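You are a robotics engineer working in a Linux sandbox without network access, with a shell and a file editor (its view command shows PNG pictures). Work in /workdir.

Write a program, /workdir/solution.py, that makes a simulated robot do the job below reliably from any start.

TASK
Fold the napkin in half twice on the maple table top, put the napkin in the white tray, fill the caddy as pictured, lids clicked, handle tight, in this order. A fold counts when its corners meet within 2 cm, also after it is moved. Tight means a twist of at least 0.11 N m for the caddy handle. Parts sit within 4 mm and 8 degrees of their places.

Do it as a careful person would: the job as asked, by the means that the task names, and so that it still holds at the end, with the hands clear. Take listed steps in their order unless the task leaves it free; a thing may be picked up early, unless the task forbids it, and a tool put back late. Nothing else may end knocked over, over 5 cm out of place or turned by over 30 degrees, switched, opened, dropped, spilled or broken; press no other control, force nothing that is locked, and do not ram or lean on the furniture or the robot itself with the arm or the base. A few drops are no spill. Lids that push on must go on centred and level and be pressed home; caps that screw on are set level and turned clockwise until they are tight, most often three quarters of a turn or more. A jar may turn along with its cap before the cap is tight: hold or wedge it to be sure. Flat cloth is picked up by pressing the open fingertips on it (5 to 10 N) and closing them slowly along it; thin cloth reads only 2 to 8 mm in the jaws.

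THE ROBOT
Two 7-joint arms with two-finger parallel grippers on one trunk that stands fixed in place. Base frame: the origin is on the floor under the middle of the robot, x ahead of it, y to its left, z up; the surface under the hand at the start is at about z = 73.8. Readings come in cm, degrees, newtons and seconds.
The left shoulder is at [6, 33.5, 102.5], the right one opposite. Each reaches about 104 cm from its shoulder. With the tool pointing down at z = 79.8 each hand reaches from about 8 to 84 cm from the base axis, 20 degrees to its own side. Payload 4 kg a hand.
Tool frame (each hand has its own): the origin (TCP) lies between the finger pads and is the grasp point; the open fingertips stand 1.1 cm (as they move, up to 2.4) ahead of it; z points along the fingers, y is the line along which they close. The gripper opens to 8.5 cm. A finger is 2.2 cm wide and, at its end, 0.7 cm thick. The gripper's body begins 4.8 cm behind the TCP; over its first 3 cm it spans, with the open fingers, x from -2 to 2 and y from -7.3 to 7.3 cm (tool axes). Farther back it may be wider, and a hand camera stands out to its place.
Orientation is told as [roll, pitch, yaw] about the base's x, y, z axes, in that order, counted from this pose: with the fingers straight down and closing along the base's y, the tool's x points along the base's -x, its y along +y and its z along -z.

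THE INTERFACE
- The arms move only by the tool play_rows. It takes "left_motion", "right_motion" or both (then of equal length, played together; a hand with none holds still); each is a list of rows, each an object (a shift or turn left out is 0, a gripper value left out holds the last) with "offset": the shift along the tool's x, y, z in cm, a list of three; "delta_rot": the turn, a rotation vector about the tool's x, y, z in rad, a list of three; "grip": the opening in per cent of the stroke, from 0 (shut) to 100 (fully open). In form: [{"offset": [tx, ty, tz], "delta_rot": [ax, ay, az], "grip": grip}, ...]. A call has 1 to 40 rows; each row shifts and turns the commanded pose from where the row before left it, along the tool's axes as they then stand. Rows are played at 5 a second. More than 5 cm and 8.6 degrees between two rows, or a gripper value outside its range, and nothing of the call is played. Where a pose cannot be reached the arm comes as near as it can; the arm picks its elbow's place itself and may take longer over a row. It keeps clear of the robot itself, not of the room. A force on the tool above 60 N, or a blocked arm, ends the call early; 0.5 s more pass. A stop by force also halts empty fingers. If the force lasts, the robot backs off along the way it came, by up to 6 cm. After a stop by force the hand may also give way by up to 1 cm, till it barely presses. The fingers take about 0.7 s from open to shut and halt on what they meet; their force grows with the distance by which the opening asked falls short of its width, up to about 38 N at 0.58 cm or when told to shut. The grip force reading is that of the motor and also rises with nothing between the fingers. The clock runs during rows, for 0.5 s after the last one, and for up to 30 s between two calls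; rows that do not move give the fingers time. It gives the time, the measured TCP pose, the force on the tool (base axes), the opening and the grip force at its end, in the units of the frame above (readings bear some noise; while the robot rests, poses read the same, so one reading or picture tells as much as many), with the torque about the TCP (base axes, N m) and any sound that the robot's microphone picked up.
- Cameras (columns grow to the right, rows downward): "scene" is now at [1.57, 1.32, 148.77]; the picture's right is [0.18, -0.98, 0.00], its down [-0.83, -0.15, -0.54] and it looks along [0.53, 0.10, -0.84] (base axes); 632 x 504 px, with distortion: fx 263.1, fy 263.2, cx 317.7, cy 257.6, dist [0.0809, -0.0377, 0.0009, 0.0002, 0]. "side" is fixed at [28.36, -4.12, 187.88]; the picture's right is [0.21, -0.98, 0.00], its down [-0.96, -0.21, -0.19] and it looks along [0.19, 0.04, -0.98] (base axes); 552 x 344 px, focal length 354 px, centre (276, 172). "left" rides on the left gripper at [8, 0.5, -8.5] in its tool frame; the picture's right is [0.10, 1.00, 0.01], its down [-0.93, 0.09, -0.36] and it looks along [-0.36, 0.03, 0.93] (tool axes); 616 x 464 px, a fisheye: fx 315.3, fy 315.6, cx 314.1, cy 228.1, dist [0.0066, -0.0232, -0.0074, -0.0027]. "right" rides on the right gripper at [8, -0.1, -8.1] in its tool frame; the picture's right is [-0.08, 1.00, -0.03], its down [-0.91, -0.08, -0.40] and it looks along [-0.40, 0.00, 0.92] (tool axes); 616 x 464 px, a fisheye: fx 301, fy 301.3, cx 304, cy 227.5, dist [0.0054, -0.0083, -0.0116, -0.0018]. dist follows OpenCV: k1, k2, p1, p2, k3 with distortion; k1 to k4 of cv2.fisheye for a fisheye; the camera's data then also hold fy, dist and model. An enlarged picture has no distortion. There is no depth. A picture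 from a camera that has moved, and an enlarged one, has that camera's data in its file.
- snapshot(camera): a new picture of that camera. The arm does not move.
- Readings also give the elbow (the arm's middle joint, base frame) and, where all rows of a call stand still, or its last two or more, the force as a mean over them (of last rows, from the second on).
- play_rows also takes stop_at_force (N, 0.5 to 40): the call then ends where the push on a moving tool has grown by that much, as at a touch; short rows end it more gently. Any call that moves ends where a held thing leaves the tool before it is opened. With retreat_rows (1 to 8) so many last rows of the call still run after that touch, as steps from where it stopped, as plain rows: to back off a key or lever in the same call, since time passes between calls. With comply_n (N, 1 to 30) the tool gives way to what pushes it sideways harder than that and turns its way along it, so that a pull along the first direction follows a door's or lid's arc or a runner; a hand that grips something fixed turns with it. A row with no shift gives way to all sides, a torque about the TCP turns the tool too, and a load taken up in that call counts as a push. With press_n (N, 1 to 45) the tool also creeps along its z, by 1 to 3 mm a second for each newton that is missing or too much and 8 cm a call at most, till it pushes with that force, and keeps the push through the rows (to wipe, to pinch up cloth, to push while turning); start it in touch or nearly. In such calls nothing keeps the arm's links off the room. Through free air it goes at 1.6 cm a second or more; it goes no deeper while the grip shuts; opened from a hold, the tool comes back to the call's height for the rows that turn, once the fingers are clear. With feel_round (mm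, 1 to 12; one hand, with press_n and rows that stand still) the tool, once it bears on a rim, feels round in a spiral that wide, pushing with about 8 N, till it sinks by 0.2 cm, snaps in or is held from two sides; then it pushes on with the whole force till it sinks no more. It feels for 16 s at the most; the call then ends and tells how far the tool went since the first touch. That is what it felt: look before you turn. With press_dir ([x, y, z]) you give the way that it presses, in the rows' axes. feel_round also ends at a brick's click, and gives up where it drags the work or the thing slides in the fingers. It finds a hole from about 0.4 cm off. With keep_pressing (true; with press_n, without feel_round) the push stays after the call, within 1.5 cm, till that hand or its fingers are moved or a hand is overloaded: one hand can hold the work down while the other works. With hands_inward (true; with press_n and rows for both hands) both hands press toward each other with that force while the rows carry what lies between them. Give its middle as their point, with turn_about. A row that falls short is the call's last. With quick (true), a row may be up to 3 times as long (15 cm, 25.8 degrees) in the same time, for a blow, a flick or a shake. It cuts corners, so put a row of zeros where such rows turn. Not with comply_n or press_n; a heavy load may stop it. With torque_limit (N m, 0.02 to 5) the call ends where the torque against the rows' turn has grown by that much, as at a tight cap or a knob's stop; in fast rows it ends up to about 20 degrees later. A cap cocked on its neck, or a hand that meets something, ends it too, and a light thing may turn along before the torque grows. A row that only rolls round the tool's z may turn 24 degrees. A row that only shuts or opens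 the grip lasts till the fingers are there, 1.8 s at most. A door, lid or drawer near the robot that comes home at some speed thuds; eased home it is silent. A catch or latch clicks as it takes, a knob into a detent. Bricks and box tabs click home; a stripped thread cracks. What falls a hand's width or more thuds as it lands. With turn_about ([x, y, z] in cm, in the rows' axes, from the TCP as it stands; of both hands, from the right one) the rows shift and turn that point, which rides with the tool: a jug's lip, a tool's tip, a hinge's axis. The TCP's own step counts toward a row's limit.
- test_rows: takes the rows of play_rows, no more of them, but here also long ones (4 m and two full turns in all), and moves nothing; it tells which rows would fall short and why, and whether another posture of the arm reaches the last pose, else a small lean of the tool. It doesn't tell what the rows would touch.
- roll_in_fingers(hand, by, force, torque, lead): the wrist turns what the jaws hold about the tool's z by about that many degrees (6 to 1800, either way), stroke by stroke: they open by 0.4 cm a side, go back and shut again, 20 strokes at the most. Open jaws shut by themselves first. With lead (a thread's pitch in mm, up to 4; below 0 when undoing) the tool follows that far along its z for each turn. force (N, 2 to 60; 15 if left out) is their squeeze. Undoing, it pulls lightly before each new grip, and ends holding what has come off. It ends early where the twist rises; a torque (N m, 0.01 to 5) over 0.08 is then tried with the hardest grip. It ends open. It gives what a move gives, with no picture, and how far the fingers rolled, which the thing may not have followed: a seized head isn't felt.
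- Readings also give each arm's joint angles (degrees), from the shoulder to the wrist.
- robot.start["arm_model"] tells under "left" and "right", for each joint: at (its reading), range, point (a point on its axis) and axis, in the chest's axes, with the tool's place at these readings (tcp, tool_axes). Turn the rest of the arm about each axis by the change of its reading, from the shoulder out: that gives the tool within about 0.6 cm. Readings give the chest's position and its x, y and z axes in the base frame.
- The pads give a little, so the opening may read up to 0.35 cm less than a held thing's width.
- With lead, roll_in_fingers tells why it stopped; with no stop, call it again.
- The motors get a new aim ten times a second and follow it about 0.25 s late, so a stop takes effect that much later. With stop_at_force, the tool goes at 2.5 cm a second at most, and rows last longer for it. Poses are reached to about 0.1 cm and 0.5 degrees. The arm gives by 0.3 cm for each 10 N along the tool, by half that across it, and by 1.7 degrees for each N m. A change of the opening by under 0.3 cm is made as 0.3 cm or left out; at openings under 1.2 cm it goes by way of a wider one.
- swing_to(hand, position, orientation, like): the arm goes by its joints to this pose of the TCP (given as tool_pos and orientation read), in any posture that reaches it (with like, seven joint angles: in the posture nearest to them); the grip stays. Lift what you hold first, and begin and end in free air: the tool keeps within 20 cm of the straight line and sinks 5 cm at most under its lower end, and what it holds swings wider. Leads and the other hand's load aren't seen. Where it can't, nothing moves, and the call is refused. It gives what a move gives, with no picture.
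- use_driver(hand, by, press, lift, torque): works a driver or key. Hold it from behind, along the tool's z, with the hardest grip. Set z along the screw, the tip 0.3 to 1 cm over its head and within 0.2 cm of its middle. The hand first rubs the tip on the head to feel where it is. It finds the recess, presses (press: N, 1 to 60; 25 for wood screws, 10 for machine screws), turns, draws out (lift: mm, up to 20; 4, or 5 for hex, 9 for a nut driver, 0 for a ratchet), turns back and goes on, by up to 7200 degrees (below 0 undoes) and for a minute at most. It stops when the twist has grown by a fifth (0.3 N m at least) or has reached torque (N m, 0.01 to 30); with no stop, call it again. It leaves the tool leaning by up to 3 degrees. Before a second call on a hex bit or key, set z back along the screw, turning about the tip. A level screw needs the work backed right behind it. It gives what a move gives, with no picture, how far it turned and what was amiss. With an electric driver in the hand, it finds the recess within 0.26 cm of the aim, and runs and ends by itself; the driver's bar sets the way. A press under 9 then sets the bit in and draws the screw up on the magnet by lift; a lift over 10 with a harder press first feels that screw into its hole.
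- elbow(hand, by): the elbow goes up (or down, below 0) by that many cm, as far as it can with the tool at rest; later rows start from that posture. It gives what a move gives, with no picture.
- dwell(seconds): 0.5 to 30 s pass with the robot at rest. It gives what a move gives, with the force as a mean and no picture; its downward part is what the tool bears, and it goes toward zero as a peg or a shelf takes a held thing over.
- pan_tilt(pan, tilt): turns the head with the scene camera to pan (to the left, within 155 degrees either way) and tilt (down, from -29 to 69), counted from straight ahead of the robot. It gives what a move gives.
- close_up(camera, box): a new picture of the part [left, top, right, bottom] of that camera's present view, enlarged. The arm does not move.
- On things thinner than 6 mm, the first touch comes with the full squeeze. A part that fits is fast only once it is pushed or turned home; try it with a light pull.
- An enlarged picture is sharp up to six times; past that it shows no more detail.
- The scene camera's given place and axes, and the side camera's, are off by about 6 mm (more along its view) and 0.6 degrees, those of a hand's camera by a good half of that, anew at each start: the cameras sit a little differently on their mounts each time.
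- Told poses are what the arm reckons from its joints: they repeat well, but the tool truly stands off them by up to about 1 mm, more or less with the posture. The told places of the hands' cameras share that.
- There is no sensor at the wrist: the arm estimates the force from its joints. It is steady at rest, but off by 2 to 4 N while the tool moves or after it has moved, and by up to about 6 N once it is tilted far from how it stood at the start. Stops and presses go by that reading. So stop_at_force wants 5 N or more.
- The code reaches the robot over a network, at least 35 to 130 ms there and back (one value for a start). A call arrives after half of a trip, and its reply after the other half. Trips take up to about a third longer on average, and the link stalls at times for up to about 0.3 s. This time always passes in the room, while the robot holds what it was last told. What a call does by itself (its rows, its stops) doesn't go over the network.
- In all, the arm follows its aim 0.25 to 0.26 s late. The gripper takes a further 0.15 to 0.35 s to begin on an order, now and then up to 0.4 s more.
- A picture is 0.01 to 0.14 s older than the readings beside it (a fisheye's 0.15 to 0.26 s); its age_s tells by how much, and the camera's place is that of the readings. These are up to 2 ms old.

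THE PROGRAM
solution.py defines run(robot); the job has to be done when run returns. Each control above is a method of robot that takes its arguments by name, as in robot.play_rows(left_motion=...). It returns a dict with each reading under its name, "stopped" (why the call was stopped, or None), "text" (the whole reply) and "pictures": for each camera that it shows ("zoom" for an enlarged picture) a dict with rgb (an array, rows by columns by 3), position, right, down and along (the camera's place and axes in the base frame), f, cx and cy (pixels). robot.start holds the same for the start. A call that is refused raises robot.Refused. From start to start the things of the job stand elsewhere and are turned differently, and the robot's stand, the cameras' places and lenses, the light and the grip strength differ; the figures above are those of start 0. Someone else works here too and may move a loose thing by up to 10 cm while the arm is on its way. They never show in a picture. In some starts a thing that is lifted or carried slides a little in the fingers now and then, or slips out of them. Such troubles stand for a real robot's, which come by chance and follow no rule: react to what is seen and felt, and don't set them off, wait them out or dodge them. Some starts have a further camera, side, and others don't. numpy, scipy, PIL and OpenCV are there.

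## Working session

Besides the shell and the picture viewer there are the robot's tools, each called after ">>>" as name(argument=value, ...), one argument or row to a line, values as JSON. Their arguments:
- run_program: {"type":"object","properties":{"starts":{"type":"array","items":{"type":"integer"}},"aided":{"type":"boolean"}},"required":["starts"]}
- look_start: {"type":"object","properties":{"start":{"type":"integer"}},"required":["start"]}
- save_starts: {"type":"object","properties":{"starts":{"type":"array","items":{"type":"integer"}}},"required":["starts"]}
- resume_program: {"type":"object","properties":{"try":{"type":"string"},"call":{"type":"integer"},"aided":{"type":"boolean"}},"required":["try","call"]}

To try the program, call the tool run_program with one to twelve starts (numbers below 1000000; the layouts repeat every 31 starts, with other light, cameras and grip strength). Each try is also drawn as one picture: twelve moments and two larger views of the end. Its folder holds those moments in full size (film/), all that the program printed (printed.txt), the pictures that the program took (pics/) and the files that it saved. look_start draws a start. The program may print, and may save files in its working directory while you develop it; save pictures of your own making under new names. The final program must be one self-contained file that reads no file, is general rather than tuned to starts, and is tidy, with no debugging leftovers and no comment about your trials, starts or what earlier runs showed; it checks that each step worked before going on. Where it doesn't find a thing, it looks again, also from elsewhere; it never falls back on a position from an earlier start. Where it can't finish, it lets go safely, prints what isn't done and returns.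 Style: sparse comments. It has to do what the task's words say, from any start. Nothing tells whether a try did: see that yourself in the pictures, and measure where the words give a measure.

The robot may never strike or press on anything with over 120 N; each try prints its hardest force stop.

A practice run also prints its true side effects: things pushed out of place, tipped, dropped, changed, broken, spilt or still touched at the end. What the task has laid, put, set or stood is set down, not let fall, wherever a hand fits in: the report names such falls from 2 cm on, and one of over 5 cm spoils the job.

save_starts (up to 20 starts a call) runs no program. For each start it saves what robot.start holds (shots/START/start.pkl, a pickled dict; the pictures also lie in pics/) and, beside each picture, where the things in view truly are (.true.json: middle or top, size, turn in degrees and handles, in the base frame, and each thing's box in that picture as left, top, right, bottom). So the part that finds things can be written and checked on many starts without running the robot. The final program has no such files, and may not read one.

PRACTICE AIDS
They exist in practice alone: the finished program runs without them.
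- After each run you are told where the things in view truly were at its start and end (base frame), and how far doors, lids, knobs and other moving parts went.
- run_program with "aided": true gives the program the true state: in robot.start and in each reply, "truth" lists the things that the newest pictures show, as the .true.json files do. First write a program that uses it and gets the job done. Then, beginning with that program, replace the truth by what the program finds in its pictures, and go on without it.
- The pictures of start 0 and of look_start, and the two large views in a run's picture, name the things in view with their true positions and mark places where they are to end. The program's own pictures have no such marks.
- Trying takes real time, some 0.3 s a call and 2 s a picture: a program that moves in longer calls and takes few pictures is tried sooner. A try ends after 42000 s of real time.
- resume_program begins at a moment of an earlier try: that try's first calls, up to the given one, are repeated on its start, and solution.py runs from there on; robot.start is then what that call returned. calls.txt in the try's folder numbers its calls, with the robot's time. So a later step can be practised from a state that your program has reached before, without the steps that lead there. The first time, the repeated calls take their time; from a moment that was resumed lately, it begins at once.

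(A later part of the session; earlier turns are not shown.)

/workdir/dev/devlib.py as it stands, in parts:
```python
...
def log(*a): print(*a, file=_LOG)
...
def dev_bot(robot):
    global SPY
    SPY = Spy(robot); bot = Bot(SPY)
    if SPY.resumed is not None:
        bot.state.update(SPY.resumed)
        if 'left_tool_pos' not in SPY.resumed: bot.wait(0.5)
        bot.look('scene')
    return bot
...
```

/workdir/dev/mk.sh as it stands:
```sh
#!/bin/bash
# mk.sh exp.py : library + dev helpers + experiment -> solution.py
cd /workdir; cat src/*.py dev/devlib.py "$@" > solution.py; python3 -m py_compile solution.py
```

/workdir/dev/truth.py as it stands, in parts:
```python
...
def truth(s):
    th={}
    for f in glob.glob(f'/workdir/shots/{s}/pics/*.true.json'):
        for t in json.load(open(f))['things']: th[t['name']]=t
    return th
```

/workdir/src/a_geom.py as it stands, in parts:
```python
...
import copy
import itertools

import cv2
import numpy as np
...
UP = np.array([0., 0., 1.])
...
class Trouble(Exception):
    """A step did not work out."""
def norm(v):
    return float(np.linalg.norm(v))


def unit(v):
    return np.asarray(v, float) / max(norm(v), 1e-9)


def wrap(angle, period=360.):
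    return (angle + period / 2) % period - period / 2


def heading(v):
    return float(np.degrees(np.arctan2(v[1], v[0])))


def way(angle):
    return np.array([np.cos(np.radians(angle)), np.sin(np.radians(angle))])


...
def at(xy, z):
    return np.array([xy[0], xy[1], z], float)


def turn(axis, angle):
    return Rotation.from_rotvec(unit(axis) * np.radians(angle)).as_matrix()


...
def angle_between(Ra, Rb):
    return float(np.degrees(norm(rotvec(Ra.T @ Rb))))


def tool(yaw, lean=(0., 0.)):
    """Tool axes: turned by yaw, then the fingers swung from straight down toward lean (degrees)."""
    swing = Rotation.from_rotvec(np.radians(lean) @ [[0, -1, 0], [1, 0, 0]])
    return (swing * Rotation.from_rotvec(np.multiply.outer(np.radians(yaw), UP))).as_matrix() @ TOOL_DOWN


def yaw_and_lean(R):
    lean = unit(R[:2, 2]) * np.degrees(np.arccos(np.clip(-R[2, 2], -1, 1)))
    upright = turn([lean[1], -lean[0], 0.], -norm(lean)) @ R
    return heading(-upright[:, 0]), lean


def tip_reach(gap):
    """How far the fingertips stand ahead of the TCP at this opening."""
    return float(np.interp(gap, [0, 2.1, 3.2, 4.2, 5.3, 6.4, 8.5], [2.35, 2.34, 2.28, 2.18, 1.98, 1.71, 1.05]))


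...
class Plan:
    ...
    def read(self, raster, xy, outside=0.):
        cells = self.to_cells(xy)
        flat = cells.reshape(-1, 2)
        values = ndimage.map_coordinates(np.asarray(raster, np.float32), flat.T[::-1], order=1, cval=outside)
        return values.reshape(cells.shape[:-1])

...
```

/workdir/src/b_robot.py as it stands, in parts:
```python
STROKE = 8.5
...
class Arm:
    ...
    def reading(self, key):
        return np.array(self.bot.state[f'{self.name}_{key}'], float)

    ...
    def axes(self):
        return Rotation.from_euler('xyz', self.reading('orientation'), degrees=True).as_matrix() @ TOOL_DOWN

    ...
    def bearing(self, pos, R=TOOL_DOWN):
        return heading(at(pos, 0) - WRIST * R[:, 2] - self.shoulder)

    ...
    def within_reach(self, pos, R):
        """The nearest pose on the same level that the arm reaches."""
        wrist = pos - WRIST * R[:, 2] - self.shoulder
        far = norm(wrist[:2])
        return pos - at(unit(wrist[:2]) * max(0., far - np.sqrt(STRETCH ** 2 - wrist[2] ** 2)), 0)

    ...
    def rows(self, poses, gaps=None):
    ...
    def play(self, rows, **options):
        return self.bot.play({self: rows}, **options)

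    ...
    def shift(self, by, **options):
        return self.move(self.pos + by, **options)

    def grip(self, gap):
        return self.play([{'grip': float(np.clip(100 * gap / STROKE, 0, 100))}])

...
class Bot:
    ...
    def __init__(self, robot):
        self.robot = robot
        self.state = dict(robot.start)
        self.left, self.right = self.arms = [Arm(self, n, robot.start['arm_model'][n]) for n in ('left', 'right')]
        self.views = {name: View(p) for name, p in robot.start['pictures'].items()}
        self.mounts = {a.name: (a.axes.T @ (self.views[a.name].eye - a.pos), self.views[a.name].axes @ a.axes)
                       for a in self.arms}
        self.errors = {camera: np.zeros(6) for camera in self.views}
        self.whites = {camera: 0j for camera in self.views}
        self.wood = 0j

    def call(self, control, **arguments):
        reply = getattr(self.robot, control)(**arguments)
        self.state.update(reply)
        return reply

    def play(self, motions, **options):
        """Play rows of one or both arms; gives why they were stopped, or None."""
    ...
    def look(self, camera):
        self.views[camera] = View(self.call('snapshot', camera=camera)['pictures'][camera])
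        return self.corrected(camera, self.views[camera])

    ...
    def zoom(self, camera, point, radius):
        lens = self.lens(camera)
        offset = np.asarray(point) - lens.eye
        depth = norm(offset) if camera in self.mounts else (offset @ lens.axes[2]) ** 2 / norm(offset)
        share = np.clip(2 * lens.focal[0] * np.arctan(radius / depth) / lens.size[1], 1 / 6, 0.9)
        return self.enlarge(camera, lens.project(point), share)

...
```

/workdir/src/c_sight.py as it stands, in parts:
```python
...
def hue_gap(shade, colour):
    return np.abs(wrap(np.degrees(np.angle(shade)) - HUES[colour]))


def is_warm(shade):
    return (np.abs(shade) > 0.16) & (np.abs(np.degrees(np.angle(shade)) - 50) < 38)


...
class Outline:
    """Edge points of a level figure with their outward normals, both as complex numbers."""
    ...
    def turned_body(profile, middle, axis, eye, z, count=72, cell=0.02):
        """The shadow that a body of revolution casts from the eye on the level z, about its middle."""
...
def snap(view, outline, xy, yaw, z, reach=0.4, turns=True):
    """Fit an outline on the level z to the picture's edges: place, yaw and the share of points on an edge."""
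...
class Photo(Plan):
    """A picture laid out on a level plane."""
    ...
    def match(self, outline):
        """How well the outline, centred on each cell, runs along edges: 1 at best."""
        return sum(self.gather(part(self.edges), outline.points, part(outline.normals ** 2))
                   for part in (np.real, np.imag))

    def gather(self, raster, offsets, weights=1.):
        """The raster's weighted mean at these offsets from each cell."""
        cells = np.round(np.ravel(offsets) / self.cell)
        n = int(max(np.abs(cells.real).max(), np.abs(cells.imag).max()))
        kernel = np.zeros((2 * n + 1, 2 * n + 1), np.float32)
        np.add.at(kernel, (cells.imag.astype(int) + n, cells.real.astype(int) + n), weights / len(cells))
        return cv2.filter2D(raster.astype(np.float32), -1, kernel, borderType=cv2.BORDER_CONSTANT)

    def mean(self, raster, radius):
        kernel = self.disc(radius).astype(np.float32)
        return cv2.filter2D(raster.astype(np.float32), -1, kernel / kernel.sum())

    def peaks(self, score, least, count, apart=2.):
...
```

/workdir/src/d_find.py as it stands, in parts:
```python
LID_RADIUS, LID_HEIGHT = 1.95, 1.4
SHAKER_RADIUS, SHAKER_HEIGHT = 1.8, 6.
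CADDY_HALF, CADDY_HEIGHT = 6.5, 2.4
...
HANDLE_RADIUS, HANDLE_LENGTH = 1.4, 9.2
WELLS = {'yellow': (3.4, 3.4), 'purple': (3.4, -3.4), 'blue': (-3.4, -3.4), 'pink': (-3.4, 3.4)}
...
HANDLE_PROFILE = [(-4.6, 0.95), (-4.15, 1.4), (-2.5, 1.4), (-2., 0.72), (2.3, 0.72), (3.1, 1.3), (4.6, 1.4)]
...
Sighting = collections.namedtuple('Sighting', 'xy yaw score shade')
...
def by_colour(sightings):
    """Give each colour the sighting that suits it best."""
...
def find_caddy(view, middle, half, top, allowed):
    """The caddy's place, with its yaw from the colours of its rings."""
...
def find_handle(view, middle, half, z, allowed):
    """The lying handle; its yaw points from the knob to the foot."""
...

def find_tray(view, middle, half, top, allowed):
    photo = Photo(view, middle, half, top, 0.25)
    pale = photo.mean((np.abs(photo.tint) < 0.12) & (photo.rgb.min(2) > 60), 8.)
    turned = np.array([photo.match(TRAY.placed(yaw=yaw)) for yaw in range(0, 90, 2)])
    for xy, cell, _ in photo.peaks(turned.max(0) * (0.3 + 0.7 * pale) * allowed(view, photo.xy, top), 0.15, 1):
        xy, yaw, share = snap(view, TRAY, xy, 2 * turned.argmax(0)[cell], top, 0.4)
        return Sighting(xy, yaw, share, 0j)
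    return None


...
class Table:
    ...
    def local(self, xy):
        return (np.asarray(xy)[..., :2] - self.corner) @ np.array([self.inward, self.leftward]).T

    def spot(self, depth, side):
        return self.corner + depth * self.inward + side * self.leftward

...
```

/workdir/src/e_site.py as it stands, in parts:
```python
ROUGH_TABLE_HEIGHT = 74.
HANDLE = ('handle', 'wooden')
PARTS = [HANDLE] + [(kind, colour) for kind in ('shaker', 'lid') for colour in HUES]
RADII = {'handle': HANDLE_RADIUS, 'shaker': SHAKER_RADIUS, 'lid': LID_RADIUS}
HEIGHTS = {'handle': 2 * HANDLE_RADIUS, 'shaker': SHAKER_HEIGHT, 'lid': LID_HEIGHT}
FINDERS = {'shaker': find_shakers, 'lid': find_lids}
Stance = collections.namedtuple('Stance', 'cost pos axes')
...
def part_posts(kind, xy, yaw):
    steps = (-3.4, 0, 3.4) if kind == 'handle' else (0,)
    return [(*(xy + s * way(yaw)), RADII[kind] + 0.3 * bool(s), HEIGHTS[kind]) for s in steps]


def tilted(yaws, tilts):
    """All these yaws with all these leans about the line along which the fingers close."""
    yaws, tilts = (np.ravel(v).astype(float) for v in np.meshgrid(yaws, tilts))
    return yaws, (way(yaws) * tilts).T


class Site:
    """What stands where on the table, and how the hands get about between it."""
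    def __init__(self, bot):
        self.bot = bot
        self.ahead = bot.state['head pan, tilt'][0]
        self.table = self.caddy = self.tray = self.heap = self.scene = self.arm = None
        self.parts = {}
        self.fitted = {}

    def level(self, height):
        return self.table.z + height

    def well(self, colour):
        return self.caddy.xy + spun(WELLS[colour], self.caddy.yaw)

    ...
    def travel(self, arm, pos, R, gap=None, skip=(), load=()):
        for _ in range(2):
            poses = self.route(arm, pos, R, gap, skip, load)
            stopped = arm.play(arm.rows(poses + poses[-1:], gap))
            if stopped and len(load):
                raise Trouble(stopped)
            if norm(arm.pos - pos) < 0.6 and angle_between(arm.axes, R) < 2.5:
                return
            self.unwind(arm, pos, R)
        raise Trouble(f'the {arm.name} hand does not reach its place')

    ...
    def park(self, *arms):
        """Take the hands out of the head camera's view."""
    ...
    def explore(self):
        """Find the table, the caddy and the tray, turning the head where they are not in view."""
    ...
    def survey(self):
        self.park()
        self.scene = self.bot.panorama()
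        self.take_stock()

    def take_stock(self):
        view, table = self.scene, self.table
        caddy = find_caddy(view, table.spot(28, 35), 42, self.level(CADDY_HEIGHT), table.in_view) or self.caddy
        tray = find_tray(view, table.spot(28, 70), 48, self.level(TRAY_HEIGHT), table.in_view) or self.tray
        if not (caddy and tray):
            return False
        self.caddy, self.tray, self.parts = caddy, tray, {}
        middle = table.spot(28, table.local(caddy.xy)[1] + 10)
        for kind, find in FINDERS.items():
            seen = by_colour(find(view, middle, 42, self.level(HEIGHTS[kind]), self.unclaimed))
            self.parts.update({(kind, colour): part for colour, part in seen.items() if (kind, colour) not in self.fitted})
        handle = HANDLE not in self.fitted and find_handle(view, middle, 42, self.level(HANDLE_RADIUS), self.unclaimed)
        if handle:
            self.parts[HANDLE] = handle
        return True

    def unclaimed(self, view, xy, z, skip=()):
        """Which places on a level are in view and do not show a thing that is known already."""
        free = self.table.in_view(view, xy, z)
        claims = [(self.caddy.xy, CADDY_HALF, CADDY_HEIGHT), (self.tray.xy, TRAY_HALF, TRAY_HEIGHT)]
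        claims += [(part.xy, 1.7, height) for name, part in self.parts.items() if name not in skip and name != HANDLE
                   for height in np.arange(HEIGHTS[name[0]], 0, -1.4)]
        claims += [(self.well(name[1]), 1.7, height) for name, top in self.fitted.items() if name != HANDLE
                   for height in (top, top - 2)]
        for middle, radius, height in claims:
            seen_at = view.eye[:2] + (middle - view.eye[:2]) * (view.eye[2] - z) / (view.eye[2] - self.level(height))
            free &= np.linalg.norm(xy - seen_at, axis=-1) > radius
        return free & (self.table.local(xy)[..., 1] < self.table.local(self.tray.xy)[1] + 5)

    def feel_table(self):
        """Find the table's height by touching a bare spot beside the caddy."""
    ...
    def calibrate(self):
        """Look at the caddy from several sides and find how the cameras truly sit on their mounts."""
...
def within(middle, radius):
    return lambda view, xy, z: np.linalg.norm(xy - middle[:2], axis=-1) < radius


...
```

```bash
cd /workdir && cat > src/f_parts.py <<'E'


UPRIGHT = ('knob', 'wooden')
ALL_ROUND = range(0, 360, 10)
TILTS = range(-40, 41, 5)

Grasp = collections.namedtuple('Grasp', 'width gap tips back mark')
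GRASPS = {'shaker': Grasp(3.6, 5.2, 3., 1.3, SHAKER_HEIGHT), 'lid': Grasp(3.9, 5.2, 0.2, 0.6, LID_HEIGHT),
          'handle': Grasp(1.4, 3.2, 0.3, 1.05, HANDLE_RADIUS), 'knob': Grasp(2.75, 4.6, 6.3, 1.6, HANDLE_LENGTH)}


def title(name):
    return f'{name[1]} {name[0]}'


class Picker:
    """Picks up and sets down the small parts. A part's mark is the point on it that the pictures give."""

    def __init__(self, site):
        self.site, self.bot, self.arm = site, site.bot, site.arm
        self.name = self.offset = self.grip_axes = self.grip_yaw = None

    def grips(self, name, part, foot=0., tilts=TILTS, skip=()):
        """For each tilt, the best way to hold a part from above."""
        grasp = GRASPS[name[0]]
        if name == HANDLE:
            yaws, leans = tilted(part.yaw + np.repeat([0, -20, 20, 180, 160, 200], 3), tilts)
            leans += (way(yaws + 90) * np.resize([0, -14, 14], len(yaws))).T
        else:
            yaws, leans = tilted(ALL_ROUND, tilts)
        rise = np.abs(tool(yaws, leans)[:, 2]) @ [1.1, grasp.gap / 2, grasp.back]
        points = at(part.xy, self.site.level(foot + grasp.tips)) + np.outer(rise, UP)
        stances = self.site.stances(self.arm, points, tip_reach(grasp.width) - grasp.back, yaws, leans, grasp.gap,
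                                    (name, *skip))
        askew = np.abs(wrap(yaws - part.yaw, 180)) * (name == HANDLE)
        stances = [stance._replace(cost=stance.cost + more) for stance, more in zip(stances, askew)]
        each = len(stances) // len(tilts)
        return [min(stances[i:i + each], key=lambda stance: stance.cost) for i in range(0, len(stances), each)]

    def sight(self, view, name, xy, radius, top=None):
        top = self.site.level(GRASPS[name[0]].mark) if top is None else top
        if name == UPRIGHT:
            return find_upright_handle(view, xy, radius, top)
        if name == HANDLE:
            return find_handle(view, xy, radius, top, within(xy, radius))
        seen = FINDERS[name[0]](view, xy, radius + 4, top, within(xy, radius))
        return next((part for part in seen if hue_gap(part.shade, name[1]) < 40), None)

    def hover(self, stance, gap=None, height=7.):
        """Go above a pose and take a picture."""
        pos = self.arm.within_reach(stance.pos + height * UP, stance.axes)
        self.site.travel(self.arm, pos, stance.axes, gap, *(([self.name], self.load()) if self.name else ()))
        return self.bot.look(self.arm.name)

    def take(self, name, choose):
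        """Look at a part from close by and grip it in the way that choose gives for it."""
        site, arm, grasp = self.site, self.arm, GRASPS[name[0]]
        for _ in range(4):
            if name not in site.parts:
                self.search(name)
            stance = choose(site.parts[name])
            seen = self.sight(self.hover(stance, grasp.gap), name, site.parts.pop(name).xy, 2.5)
            if seen:
                break
        else:
            raise Trouble(f'the {title(name)} is not where it was seen')
        if name == HANDLE and abs(wrap(seen.yaw - self.foot_way)) > 90:
            seen = seen._replace(yaw=seen.yaw + 180)
        site.parts[name] = seen
        _, pos, R = choose(seen)
        if angle_between(R, arm.axes) > 12:
            self.hover(Stance(0, pos, R))
        arm.move(pos + 4.5 * UP, R)
        if arm.move(pos, R, speed=0.5, settle=1, stop_at_force=8) and arm.pos[2] > pos[2] + 0.3:
            arm.shift(6 * UP)
            raise Trouble(f'the fingers met something on their way to the {title(name)}')
        arm.grip(0)
        if abs(arm.gap - grasp.width + 0.1) > 0.4:
            self.let_go(grasp.gap)
            raise Trouble(f'the fingers missed the {title(name)}')
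        if name[0] in FINDERS:
            seen = self.sight(self.bot.look(arm.name), name, seen.xy, 1.) or seen
        self.offset = arm.axes.T @ (at(seen.xy, site.level(grasp.mark)) - arm.pos) * [1, 0, 1]
        self.name, self.grip_axes = name, arm.axes
        self.grip_yaw = seen.yaw + wrap(heading(arm.axes[:, 1]) + 90 - seen.yaw, 180)
        del site.parts[name]

    def load(self):
        """The held part as balls in the tool frame."""
        kind = self.name[0]
        if kind == 'handle':
            spots = [at(s * way(self.grip_yaw), 0) for s in (-3.4, 3.4)]
        else:
            spots = [-UP * (HEIGHTS[kind] - 1.2), -UP * 0.2]
        return [(*(self.offset + self.grip_axes.T @ spot), RADII[kind] + 0.2) for spot in spots]

    def placings(self, mark, spins=ALL_ROUND, skip=(), tip=np.eye(3)):
        """Ways to bring the held part's mark to a point, turned about the upright by each spin."""
        poses = [yaw_and_lean(turn(UP, spin) @ tip @ self.grip_axes) for spin in spins]
        yaws, leans = map(np.array, zip(*poses))
        return self.site.stances(self.arm, mark - tool(yaws, leans) @ self.offset, 0, yaws, leans,
                                 GRASPS[self.name[0]].width + 1, (self.name, *skip))

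    def check_hold(self):
        if abs(self.arm.gap - GRASPS[self.name[0]].width + 0.1) > 0.6:
            raise Trouble(f'the {title(self.name)} slipped out of the fingers')

    def has_slid(self, view):
        self.check_hold()
        mark = self.arm.pos + self.arm.axes @ self.offset
        seen = self.sight(view, self.name, mark[:2], 1.5, mark[2])
        log('slid', self.name, seen and (seen.xy - mark[:2], round(seen.score, 2)))  # DEV
        return not seen or norm(seen.xy - mark[:2]) > 0.12

    def lower(self, stance, above=1.5, force=6):
        """Come down on a pose until the part bears; gives how high above the pose that was."""
        self.arm.move(stance.pos + above * UP, stance.axes, speed=2.5, settle=1)
        self.check_hold()
        self.arm.move(stance.pos - 0.5 * UP, stance.axes, speed=0.3, stop_at_force=force)
        return self.arm.pos[2] - stance.pos[2]

    def let_go(self, gap=None, rise=6.):
        arm = self.arm
        arm.grip(gap or GRASPS[self.name[0]].width + 1.1)
        arm.move(arm.within_reach(arm.pos + rise * UP, arm.axes), speed=2.5)
        self.name = None

    def set_down(self, xy, spins=ALL_ROUND):
        name, site = self.name, self.site
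        stances = self.placings(at(xy, site.level(GRASPS[name[0]].mark)), spins)
        best = np.argmin([stance.cost + 0.02 * abs(wrap(spin)) for stance, spin in zip(stances, spins)])
        site.travel(self.arm, stances[best].pos + 2 * UP, stances[best].axes, None, [name], self.load())
        self.lower(stances[best])
        site.parts[name] = Sighting(np.array(xy), self.grip_yaw + spins[best], 1., 0j)
        self.let_go()

    def chooser(self, name, xy, foot=0., skip=()):
        """Chooses the grip whose tilt suits both the part's place and its goal."""
        def choose(part):
            pairs = zip(self.grips(name, part), self.grips(name, part._replace(xy=xy), foot, skip=skip))
            return min(pairs, key=lambda pair: pair[0].cost + (name != HANDLE) * pair[1].cost)[0]
        return choose

    def move(self, name, xy, yaw=None):
        self.take(name, self.chooser(name, xy))
        self.set_down(xy, ALL_ROUND if yaw is None else [yaw - self.grip_yaw])

    def free_spot(self, name, wanted):
        """The place with the most room among those that wanted rates well."""
        site = self.site
        spots = np.array([site.table.spot(depth, side) for depth in range(4, 42) for side in range(4, 60)])
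        best = None
        for yaw in site.table.yaw + np.arange(0, 180 if name == HANDLE else 1, 30):
            room = np.min([np.minimum(site.room(np.c_[spots + (x, y), np.full(len(spots), site.table.z)], radius, [name]),
                                      site.table.local(spots + (x, y)).min(1) * 2 - 5)
                           for x, y, radius, _ in part_posts(name[0], np.zeros(2), yaw)], axis=0)
            far = np.linalg.norm(spots - self.arm.shoulder[:2], axis=1)
            liking = np.min([wanted(spots + (x, y)) for x, y, _, _ in part_posts(name[0], np.zeros(2), yaw)], axis=0)
            worth = (np.minimum(room, 3.5) + 8 * np.minimum(room, 1) + liking
                     - 0.1 * np.maximum(0, 33 - far) - 0.6 * np.maximum(0, far - 68))
            if best is None or worth.max() > best[0]:
                best = worth.max(), spots[worth.argmax()], yaw
        return best[1:]

    def search(self, name):
        """Look for a part with the head's camera, then with the hand's from several places."""
        site = self.site
        site.survey()
        for depth, side in ((26, 14), (10, 18), (30, 38), (12, 44)):
            if name in site.parts:
                return
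            point = at(site.table.spot(depth, side), site.level(24))
            view = self.hover(site.stance(self.arm, point, 0, *tilted(ALL_ROUND, TILTS), STROKE), STROKE, 0)
            site.add_sightings(view, point[:2], 24)
        if name not in site.parts:
            raise Trouble(f'the {title(name)} is not to be found')

    def recover(self):
        """After a mishap: set down what is still held and take stock again."""
        if self.name and self.arm.gap > 0.8:
            here = self.arm.pos[:2]
            xy, yaw = self.free_spot(self.name, lambda spots: -0.1 * np.linalg.norm(spots - here, axis=1))
            self.set_down(xy, [yaw - self.grip_yaw, yaw - self.grip_yaw + 180] if self.name == HANDLE else ALL_ROUND)
        else:
            self.name = None
            self.site.survey()

    def persist(self, step, *arguments, tries=5):
        for attempt in range(tries):
            try:
                if attempt:
                    self.recover()
                return step(*arguments)
            except Trouble as trouble:
                print(f'{trouble}; {"giving up" if attempt == tries - 1 else "trying again"}')
                last = trouble
        raise last
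E
cat > src/g_caddy.py <<'E'


WELL_FLOOR, STUD_REST, LID_SEAT = 0.8, 3., 6.2
THREAD_PITCH, FREE_TURNS = 0.1, 5.2


class Assembly:
    """Builds the caddy: the handle, then the shakers, then their lids."""

    def __init__(self, picker):
        self.picker, self.site, self.bot, self.arm = picker, picker.site, picker.bot, picker.arm

    def relocate_caddy(self, view):
        site = self.site
        top = site.level(CADDY_HEIGHT)
        caddy = (find_caddy(view, site.caddy.xy, 12, top, within(site.caddy.xy, 2))
                 or find_caddy(view, site.caddy.xy, 22, top, site.table.in_view))
        if not caddy:
            raise Trouble('the caddy is not in view')
        moved = norm(caddy.xy - site.caddy.xy) + abs(wrap(caddy.yaw - site.caddy.yaw)) / 12
        site.caddy = caddy
        return moved

    def bring(self, goal, skip):
        """Carry the held part over its goal in the caddy, look at both and give the pose that seats it."""
        picker = self.picker
        for _ in range(3):
            stances = picker.placings(goal(), skip=skip)
            best = int(np.argmin([stance.cost for stance in stances]))
            aside = stances[best]._replace(pos=stances[best].pos - 3 * at(unit(stances[best].axes[:2, 0]), 0))
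            view = picker.hover(aside, height=7.5)
            if picker.has_slid(view):
                raise Trouble(f'the {title(picker.name)} slid in the fingers')
            if self.relocate_caddy(view) < 1.5:
                return view, lambda mark: picker.placings(mark, [ALL_ROUND[best]], skip)[0]
        raise Trouble('the caddy keeps moving')

    def feel_in(self, stance):
        self.arm.play([{}] * 5, press_n=8, feel_round=3, press_dir=(self.arm.axes.T @ -UP).tolist())
        self.arm.move(at(self.arm.pos, stance.pos[2] - 0.4), speed=0.3, stop_at_force=6)
        return self.arm.pos[2] - stance.pos[2]

    def side_grip(self, part):
        """The grip from the knob's side with which the lying handle can be stood on its foot."""
        return self.site.stances(self.arm, at(part.xy, self.site.level(HANDLE_RADIUS + 0.3)), 1.4,
                                 *tilted([part.yaw + 180], [-50]), GRASPS['handle'].gap, [HANDLE])[0]

    def stage(self):
        """A clear place and direction for the lying handle in which the side grip is easy."""
        site = self.site
        options = []
        for depth, side in itertools.product(range(8, 34, 4), range(22, 60, 4)):
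            xy = site.table.spot(depth, side)
            room = float(site.room(at(xy, site.table.z), 0., [HANDLE]))
            for turned in (-75, -50, -25, 0, 25, 50, 75) if room > 6 else ():
                part = Sighting(xy, self.arm.bearing(xy) + turned, 1., 0j)
                far = max(0, norm(xy - self.arm.shoulder[:2]) - 58)
                options.append((self.side_grip(part).cost - 2 * min(room, 11) - min(depth, 12) + far, part))
        if not options:
            raise Trouble('there is no room to stand the handle up')
        return min(options, key=lambda option: option[0])[1]

    def foot_is_ahead(self, part):
        """Look at the end face that should be the foot: it has the screw hole."""
        site = self.site
        point = at(part.xy + 7 * way(part.yaw), site.level(8.5))
        stance = site.stance(self.arm, point, 0, *tilted([part.yaw + 180], range(-20, 21, 5)), 6.)
        view = self.picker.hover(stance, 6., 0)
        seen = self.picker.sight(view, HANDLE, part.xy, 2.5)
        if not seen:
            raise Trouble('the handle is not where it was laid')
        return has_hole(view, at(seen.xy + HANDLE_LENGTH / 2 * way(part.yaw), site.level(HANDLE_RADIUS)))

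    def stand_handle(self):
        site, picker, arm = self.site, self.picker, self.arm
        stage = self.stage()
        for _ in range(3):
            picker.move(HANDLE, stage.xy, stage.yaw)
            if self.foot_is_ahead(stage):
                break
            site.parts[HANDLE] = stage._replace(yaw=stage.yaw + 180)
        else:
            raise Trouble('the screw hole of the handle is not to be seen')
        picker.take(HANDLE, self.side_grip)
        upward = turn(at(way(picker.grip_yaw + 90), 0), 90)
        stances = picker.placings(at(stage.xy, site.level(HANDLE_LENGTH / 2)), tip=upward)
        stance = stances[np.argmin([s.cost + 0.05 * abs(wrap(spin)) for s, spin in zip(stances, ALL_ROUND)])]
        arm.shift(4.5 * UP, speed=2)
        if arm.move(stance.pos + 2 * UP, stance.axes):
            raise Trouble('the handle slipped while it was turned up')
        picker.lower(stance, force=5)
        arm.grip(4.)
        picker.name = None
        arm.move(arm.within_reach(arm.pos - 5 * arm.axes[:, 2] + 2 * UP, arm.axes), speed=1.5)
        site.parts[UPRIGHT] = stage

    def mount_handle(self):
        site, picker = self.site, self.picker
        if UPRIGHT not in site.parts:
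            self.stand_handle()
        picker.take(UPRIGHT, lambda part: picker.grips(UPRIGHT, part, tilts=[0])[0])

        def goal():
            return at(site.caddy.xy, site.level(STUD_REST + HANDLE_LENGTH))

        stance = self.bring(goal, ['caddy'])[1](goal())
        if picker.lower(stance, 2.2) > 0.25 and self.feel_in(stance) > 0.25:
            raise Trouble('the handle did not go on the stud')
        picker.name = None
        site.fitted[HANDLE] = CADDY_HEIGHT + HANDLE_LENGTH

    def roll(self, angle, step=23., sink=0., **options):
        count = int(np.ceil(abs(angle) / step)) or 1
        row = {'delta_rot': [0, 0, np.radians(angle) / count], 'offset': [0, 0, sink / count]}
        return self.arm.play([row] * count, **options)

    def regrip_knob(self, wrist=165.):
        """Open, roll the wrist back, and shut again round the knob where the picture shows the caddy."""
        arm, site = self.arm, self.site
        arm.grip(4.4)
        self.roll(arm.joints[6] - wrist)
        self.relocate_caddy(self.bot.look(arm.name))
        arm.move(at(site.caddy.xy, site.level(11.2)), tool(yaw_and_lean(arm.axes)[0]))
        arm.grip(0)
        if arm.gap < 2.2:
            self.picker.let_go(4.6)
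            del site.fitted[HANDLE]
            raise Trouble('the handle is off the stud')

    def twist(self):
        return self.arm.reading('ft_torque')[2]

    def tighten(self):
        """Turn under a light press, which keeps the caddy from turning along; true once the twist is there."""
        twists = [0.]
        while self.arm.joints[6] > -130:
            self.roll(24, 8, press_n=6)
            twists.append(self.twist())
            if twists[-1] > 0.15 and twists[-1] + twists[-2] > 0.4:
                trials = []
                for _ in range(6):
                    self.roll(3, 1.5, press_n=6)
                    trials.append(self.twist())
                log('twists', twists, trials)  # DEV
                if np.mean(trials) > 0.22:
                    return True
        return False

    def screw_handle(self, home):
        site, arm = self.site, self.arm
        if HANDLE not in site.fitted:
            self.mount_handle()
            home[:] = [site.caddy]
            left = 360 * FREE_TURNS
            while left > 20:
                before = site.caddy.yaw
                self.regrip_knob()
                if abs(wrap(site.caddy.yaw - before)) > 15:
                    break
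                angle = min(left, arm.joints[6] + 160)
                arm.play([{'offset': [0, 0, 0.1]}])
                self.roll(angle, sink=THREAD_PITCH * angle / 360)
                left -= angle
        else:
            self.picker.hover(self.picker.grips(UPRIGHT, site.caddy, CADDY_HEIGHT, [0], [HANDLE])[0], 4.6)
        for _ in range(8):
            self.regrip_knob()
            if self.tighten():
                return self.set_caddy_back(home[0])
        self.picker.let_go(4.6)
        raise Trouble('the handle does not get tight')

    def set_caddy_back(self, home):
        """Where the caddy has turned along, lift it by its handle and set it down as it stood."""
        arm, site = self.arm, self.site
        self.regrip_knob(-60.)
        if abs(wrap(site.caddy.yaw - home.yaw)) > 10 or norm(site.caddy.xy - home.xy) > 2:
            pos, R = at(home.xy, arm.pos[2]), turn(UP, home.yaw - site.caddy.yaw) @ arm.axes
            arm.shift(0.5 * UP, speed=0.3)
            arm.move(pos + 0.5 * UP, R, speed=0.6)
            arm.move(pos - 0.3 * UP, R, speed=0.2, stop_at_force=6)
            site.caddy = home
        self.picker.let_go(4.6)

    def seat_shaker(self, colour):
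        site, picker, name = self.site, self.picker, ('shaker', colour)
        picker.take(name, picker.chooser(name, site.well(colour), WELL_FLOOR))

        def goal():
            return at(site.well(colour), site.level(WELL_FLOOR + SHAKER_HEIGHT))

        stance = self.bring(goal, [])[1](goal())
        self.arm.move(at(stance.pos, self.arm.pos[2]), stance.axes)
        if picker.lower(stance, 3.) > 0.4 and self.feel_in(stance) > 0.4:
            raise Trouble(f'the {title(name)} did not go into its well')
        picker.check_hold()
        site.fitted[name] = WELL_FLOOR + SHAKER_HEIGHT
        picker.let_go()

    def set_lid(self, colour):
        site, picker, name, shaker = self.site, self.picker, ('lid', colour), ('shaker', colour)
        picker.take(name, picker.chooser(name, site.well(colour), LID_SEAT, [shaker]))
        top = site.level(LID_SEAT + LID_HEIGHT)
        view, seat = self.bring(lambda: at(site.well(colour), top), [shaker])
        seen = picker.sight(view, shaker, site.well(colour), 0.6, site.level(site.fitted[shaker]))
        log('shaker off well', seen and seen.xy - site.well(colour))  # DEV
        stance = seat(at(seen.xy if seen else site.well(colour), top))
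        self.arm.move(at(stance.pos, self.arm.pos[2]), stance.axes)
        if picker.lower(stance, 2.2, 8) > 0.3 and self.feel_in(stance) > 0.3:
            raise Trouble(f'the {title(name)} does not sit on its shaker')
        picker.check_hold()
        site.fitted[name] = LID_SEAT + LID_HEIGHT
        picker.let_go(rise=2.6)

    def press_lid(self, colour):
        """Press on the lid with the shut fingertips, harder each time, until it clicks."""
        site, arm = self.site, self.arm
        arm.grip(0)
        R = arm.axes
        pos = at(site.well(colour), site.level(LID_SEAT + LID_HEIGHT)) - tip_reach(0) * R[:, 2]
        pos += R[:, 0] * np.clip(15 * R[2, 0], -1, 1)
        arm.move(pos + 0.4 * UP, R, speed=1.)
        heard = self.bot.clicks
        for force in (22, 34, 45):
            arm.play([{}] * 4, press_n=force, press_dir=(R.T @ -UP).tolist())
            log('press', force, arm.force, arm.gap, arm.pos - pos, self.bot.clicks)  # DEV
            if self.bot.clicks > heard:
                break
        arm.move(pos + 6 * UP, R, speed=2.)
        return self.bot.clicks > heard

    def close_shaker(self, colour):
        heard = self.bot.clicks
        self.set_lid(colour)
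        if self.bot.clicks == heard and not self.press_lid(colour):
            raise Trouble(f'the {colour} lid did not click')

    def build(self):
        self.picker.persist(self.screw_handle, [self.site.caddy], tries=7)
        for step in (self.seat_shaker, self.close_shaker):
            for colour in sorted(WELLS, key=lambda colour: -norm(self.site.well(colour) - self.arm.shoulder[:2])):
                self.picker.persist(step, colour)
E
python3 - <<'E'
p='/workdir/src/f_parts.py'; s=open(p).read()
s=s.replace("UPRIGHT = ('knob', 'wooden')\n","")
s=s.replace('''            stance = choose(site.parts[name])
            seen = self.sight(self.hover(stance, grasp.gap), name, site.parts.pop(name).xy, 2.5)
''','''            view = self.hover(choose(site.parts[name]), grasp.gap)
            known = site.parts.pop(name)
            seen = self.sight(view, name, known.xy, 2.5)
''').replace("self.foot_way","known.yaw")
open(p,'w').write(s)
p='/workdir/src/e_site.py'; s=open(p).read()
s=s.replace("HANDLE = ('handle', 'wooden')\nPARTS = [HANDLE] + [(kind, colour) for kind in ('shaker', 'lid') for colour in HUES]\n","HANDLE, UPRIGHT = ('handle', 'wooden'), ('knob', 'wooden')\n")
s=s.replace("RADII = {'handle': HANDLE_RADIUS,","RADII = {'handle': HANDLE_RADIUS, 'knob': HANDLE_RADIUS,").replace("HEIGHTS = {'handle': 2 * HANDLE_RADIUS,","HEIGHTS = {'handle': 2 * HANDLE_RADIUS, 'knob': HANDLE_LENGTH,")
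a=s.index("        middle = table.spot(28, table.local(caddy.xy)[1] + 10)"); b=s.index("    def unclaimed")
s=s[:a]+'''        self.add_sightings(view, table.spot(28, table.local(caddy.xy)[1] + 10), 42)
        return True

    def add_sightings(self, view, middle, half):
        """Note the parts in a picture that are not yet known."""
        def wanted(*names):
            return not any(name in self.parts or name in self.fitted for name in names)

        for kind, find in FINDERS.items():
            seen = by_colour(find(view, middle, half, self.level(HEIGHTS[kind]), self.unclaimed))
            self.parts.update({(kind, colour): part for colour, part in seen.items() if wanted((kind, colour))})
        if wanted(HANDLE, UPRIGHT):
            seen = {HANDLE: find_handle(view, middle, half, self.level(HANDLE_RADIUS), self.unclaimed)}
            if self.stood_at is not None:
                seen[UPRIGHT] = find_upright_handle(view, self.stood_at, 12, self.level(HANDLE_LENGTH))
            name = max(seen, key=lambda name: seen[name].score if seen[name] else 0)
            if seen[name]:
                self.parts[name] = seen[name]

'''+s[b:]
s=s.replace("self.scene = self.arm = None","self.scene = self.arm = self.stood_at = None")
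s=s.replace("def unclaimed(self, view, xy, z, skip=()):","def unclaimed(self, view, xy, z):").replace("if name not in skip and name != HANDLE\n                   for height","if name != HANDLE\n                   for height")
s=s.replace("arm.rows(poses + poses[-1:], gap))","arm.rows(poses + poses[-1:] * 2, gap))")
open(p,'w').write(s)
p='/workdir/src/g_caddy.py'; s=open(p).read()
s=s.replace("        site.parts[UPRIGHT] = stage\n","        site.parts[UPRIGHT], site.stood_at = stage, stage.xy\n")
open(p,'w').write(s)
p='/workdir/src/b_robot.py'; s=open(p).read()
s=s.replace("        self.wood = 0j\n","        self.wood = 0j\n        self.clicks = 0\n").replace("        self.state.update(reply)\n","        self.state.update(reply)\n        self.clicks += bool(re.search(r'heard.*(snap|click)', reply.get('text') or ''))\n")
open(p,'w').write(s)
p='/workdir/src/a_geom.py'; s=open(p).read()
s=s.replace("import itertools\n","import itertools\nimport re\n")
open(p,'w').write(s)
p='/workdir/src/d_find.py'; s=open(p).read()
s=s.replace("def find_tray",'''def find_upright_handle(view, middle, radius, top):
    z = top - HANDLE_LENGTH / 2

    def outline(xy):
        return Outline.turned_body(HANDLE_PROFILE, at(xy, z), -UP, view.eye, z, 110)

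    photo = Photo(view, middle, radius + 9, z, floor=0.2)
    wooden = photo.mean(is_warm(photo.tint), 0.6) > 0.8
    for xy, _, quality in photo.peaks(photo.match(outline(middle)) * wooden * within(middle, radius)(view, photo.xy, z), 0.2, 1):
        for reach in (0.4, 0.2):
            xy, _, share = snap(view, outline(xy), xy, 0, z, reach, turns=False)
        if quality + share > 0.7:
            return Sighting(xy, 0., (quality + share) / 2, 0j)
    return None


def has_hole(view, point):
    photo = Photo(view, point, 2, point[2], 0.05)
    light = photo.rgb.mean(2)
    around = np.min([photo.gather(light, 0.7 * np.exp(1j * np.radians(a + np.arange(0, 60, 10)))) for a in range(0, 360, 60)], 0)
    darkness = (photo.mean(light, 0.15) / (around + 1))[np.linalg.norm(photo.xy - point[:2], axis=2) < 0.5].min()
    log('hole', darkness)  # DEV
    return darkness < 0.8


def find_tray''')
open(p,'w').write(s)
E
cat > dev/t1.py <<'E'
def check(site):
    T=SPY.truth
    nm=lambda n:'caddy handle' if n[1]=='wooden' else n[1]+(' sprinkle shaker' if n[0]=='shaker' else ' shaker lid')
    if T: log('CHECK z %.2f'%(site.table.z-T['maple table top']['top'][2]),len(site.parts),np.array([norm(p.xy-T[nm(n)]['centre'][:2]) for n,p in site.parts.items() if nm(n) in T]))
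def run(robot):
    global print
    print=lambda *a: log('PRINT',*a)
    bot = dev_bot(robot); site=Site(bot)
    try:
        site.explore(); site.feel_table(); site.calibrate(); check(site)
        n=SPY.truth['napkin']; site.heap=[(*p[:2],5,4) for p in n['own_corners']]+[(*n['centre'][:2],8,6)]
        Assembly(Picker(site)).build()
        site.park(); bot.zoom('scene',at(site.caddy.xy,site.level(5)),12)
    except Exception:
        import traceback; log(traceback.format_exc())
E
dev/mk.sh dev/t1.py
```

```text
(no output)
```

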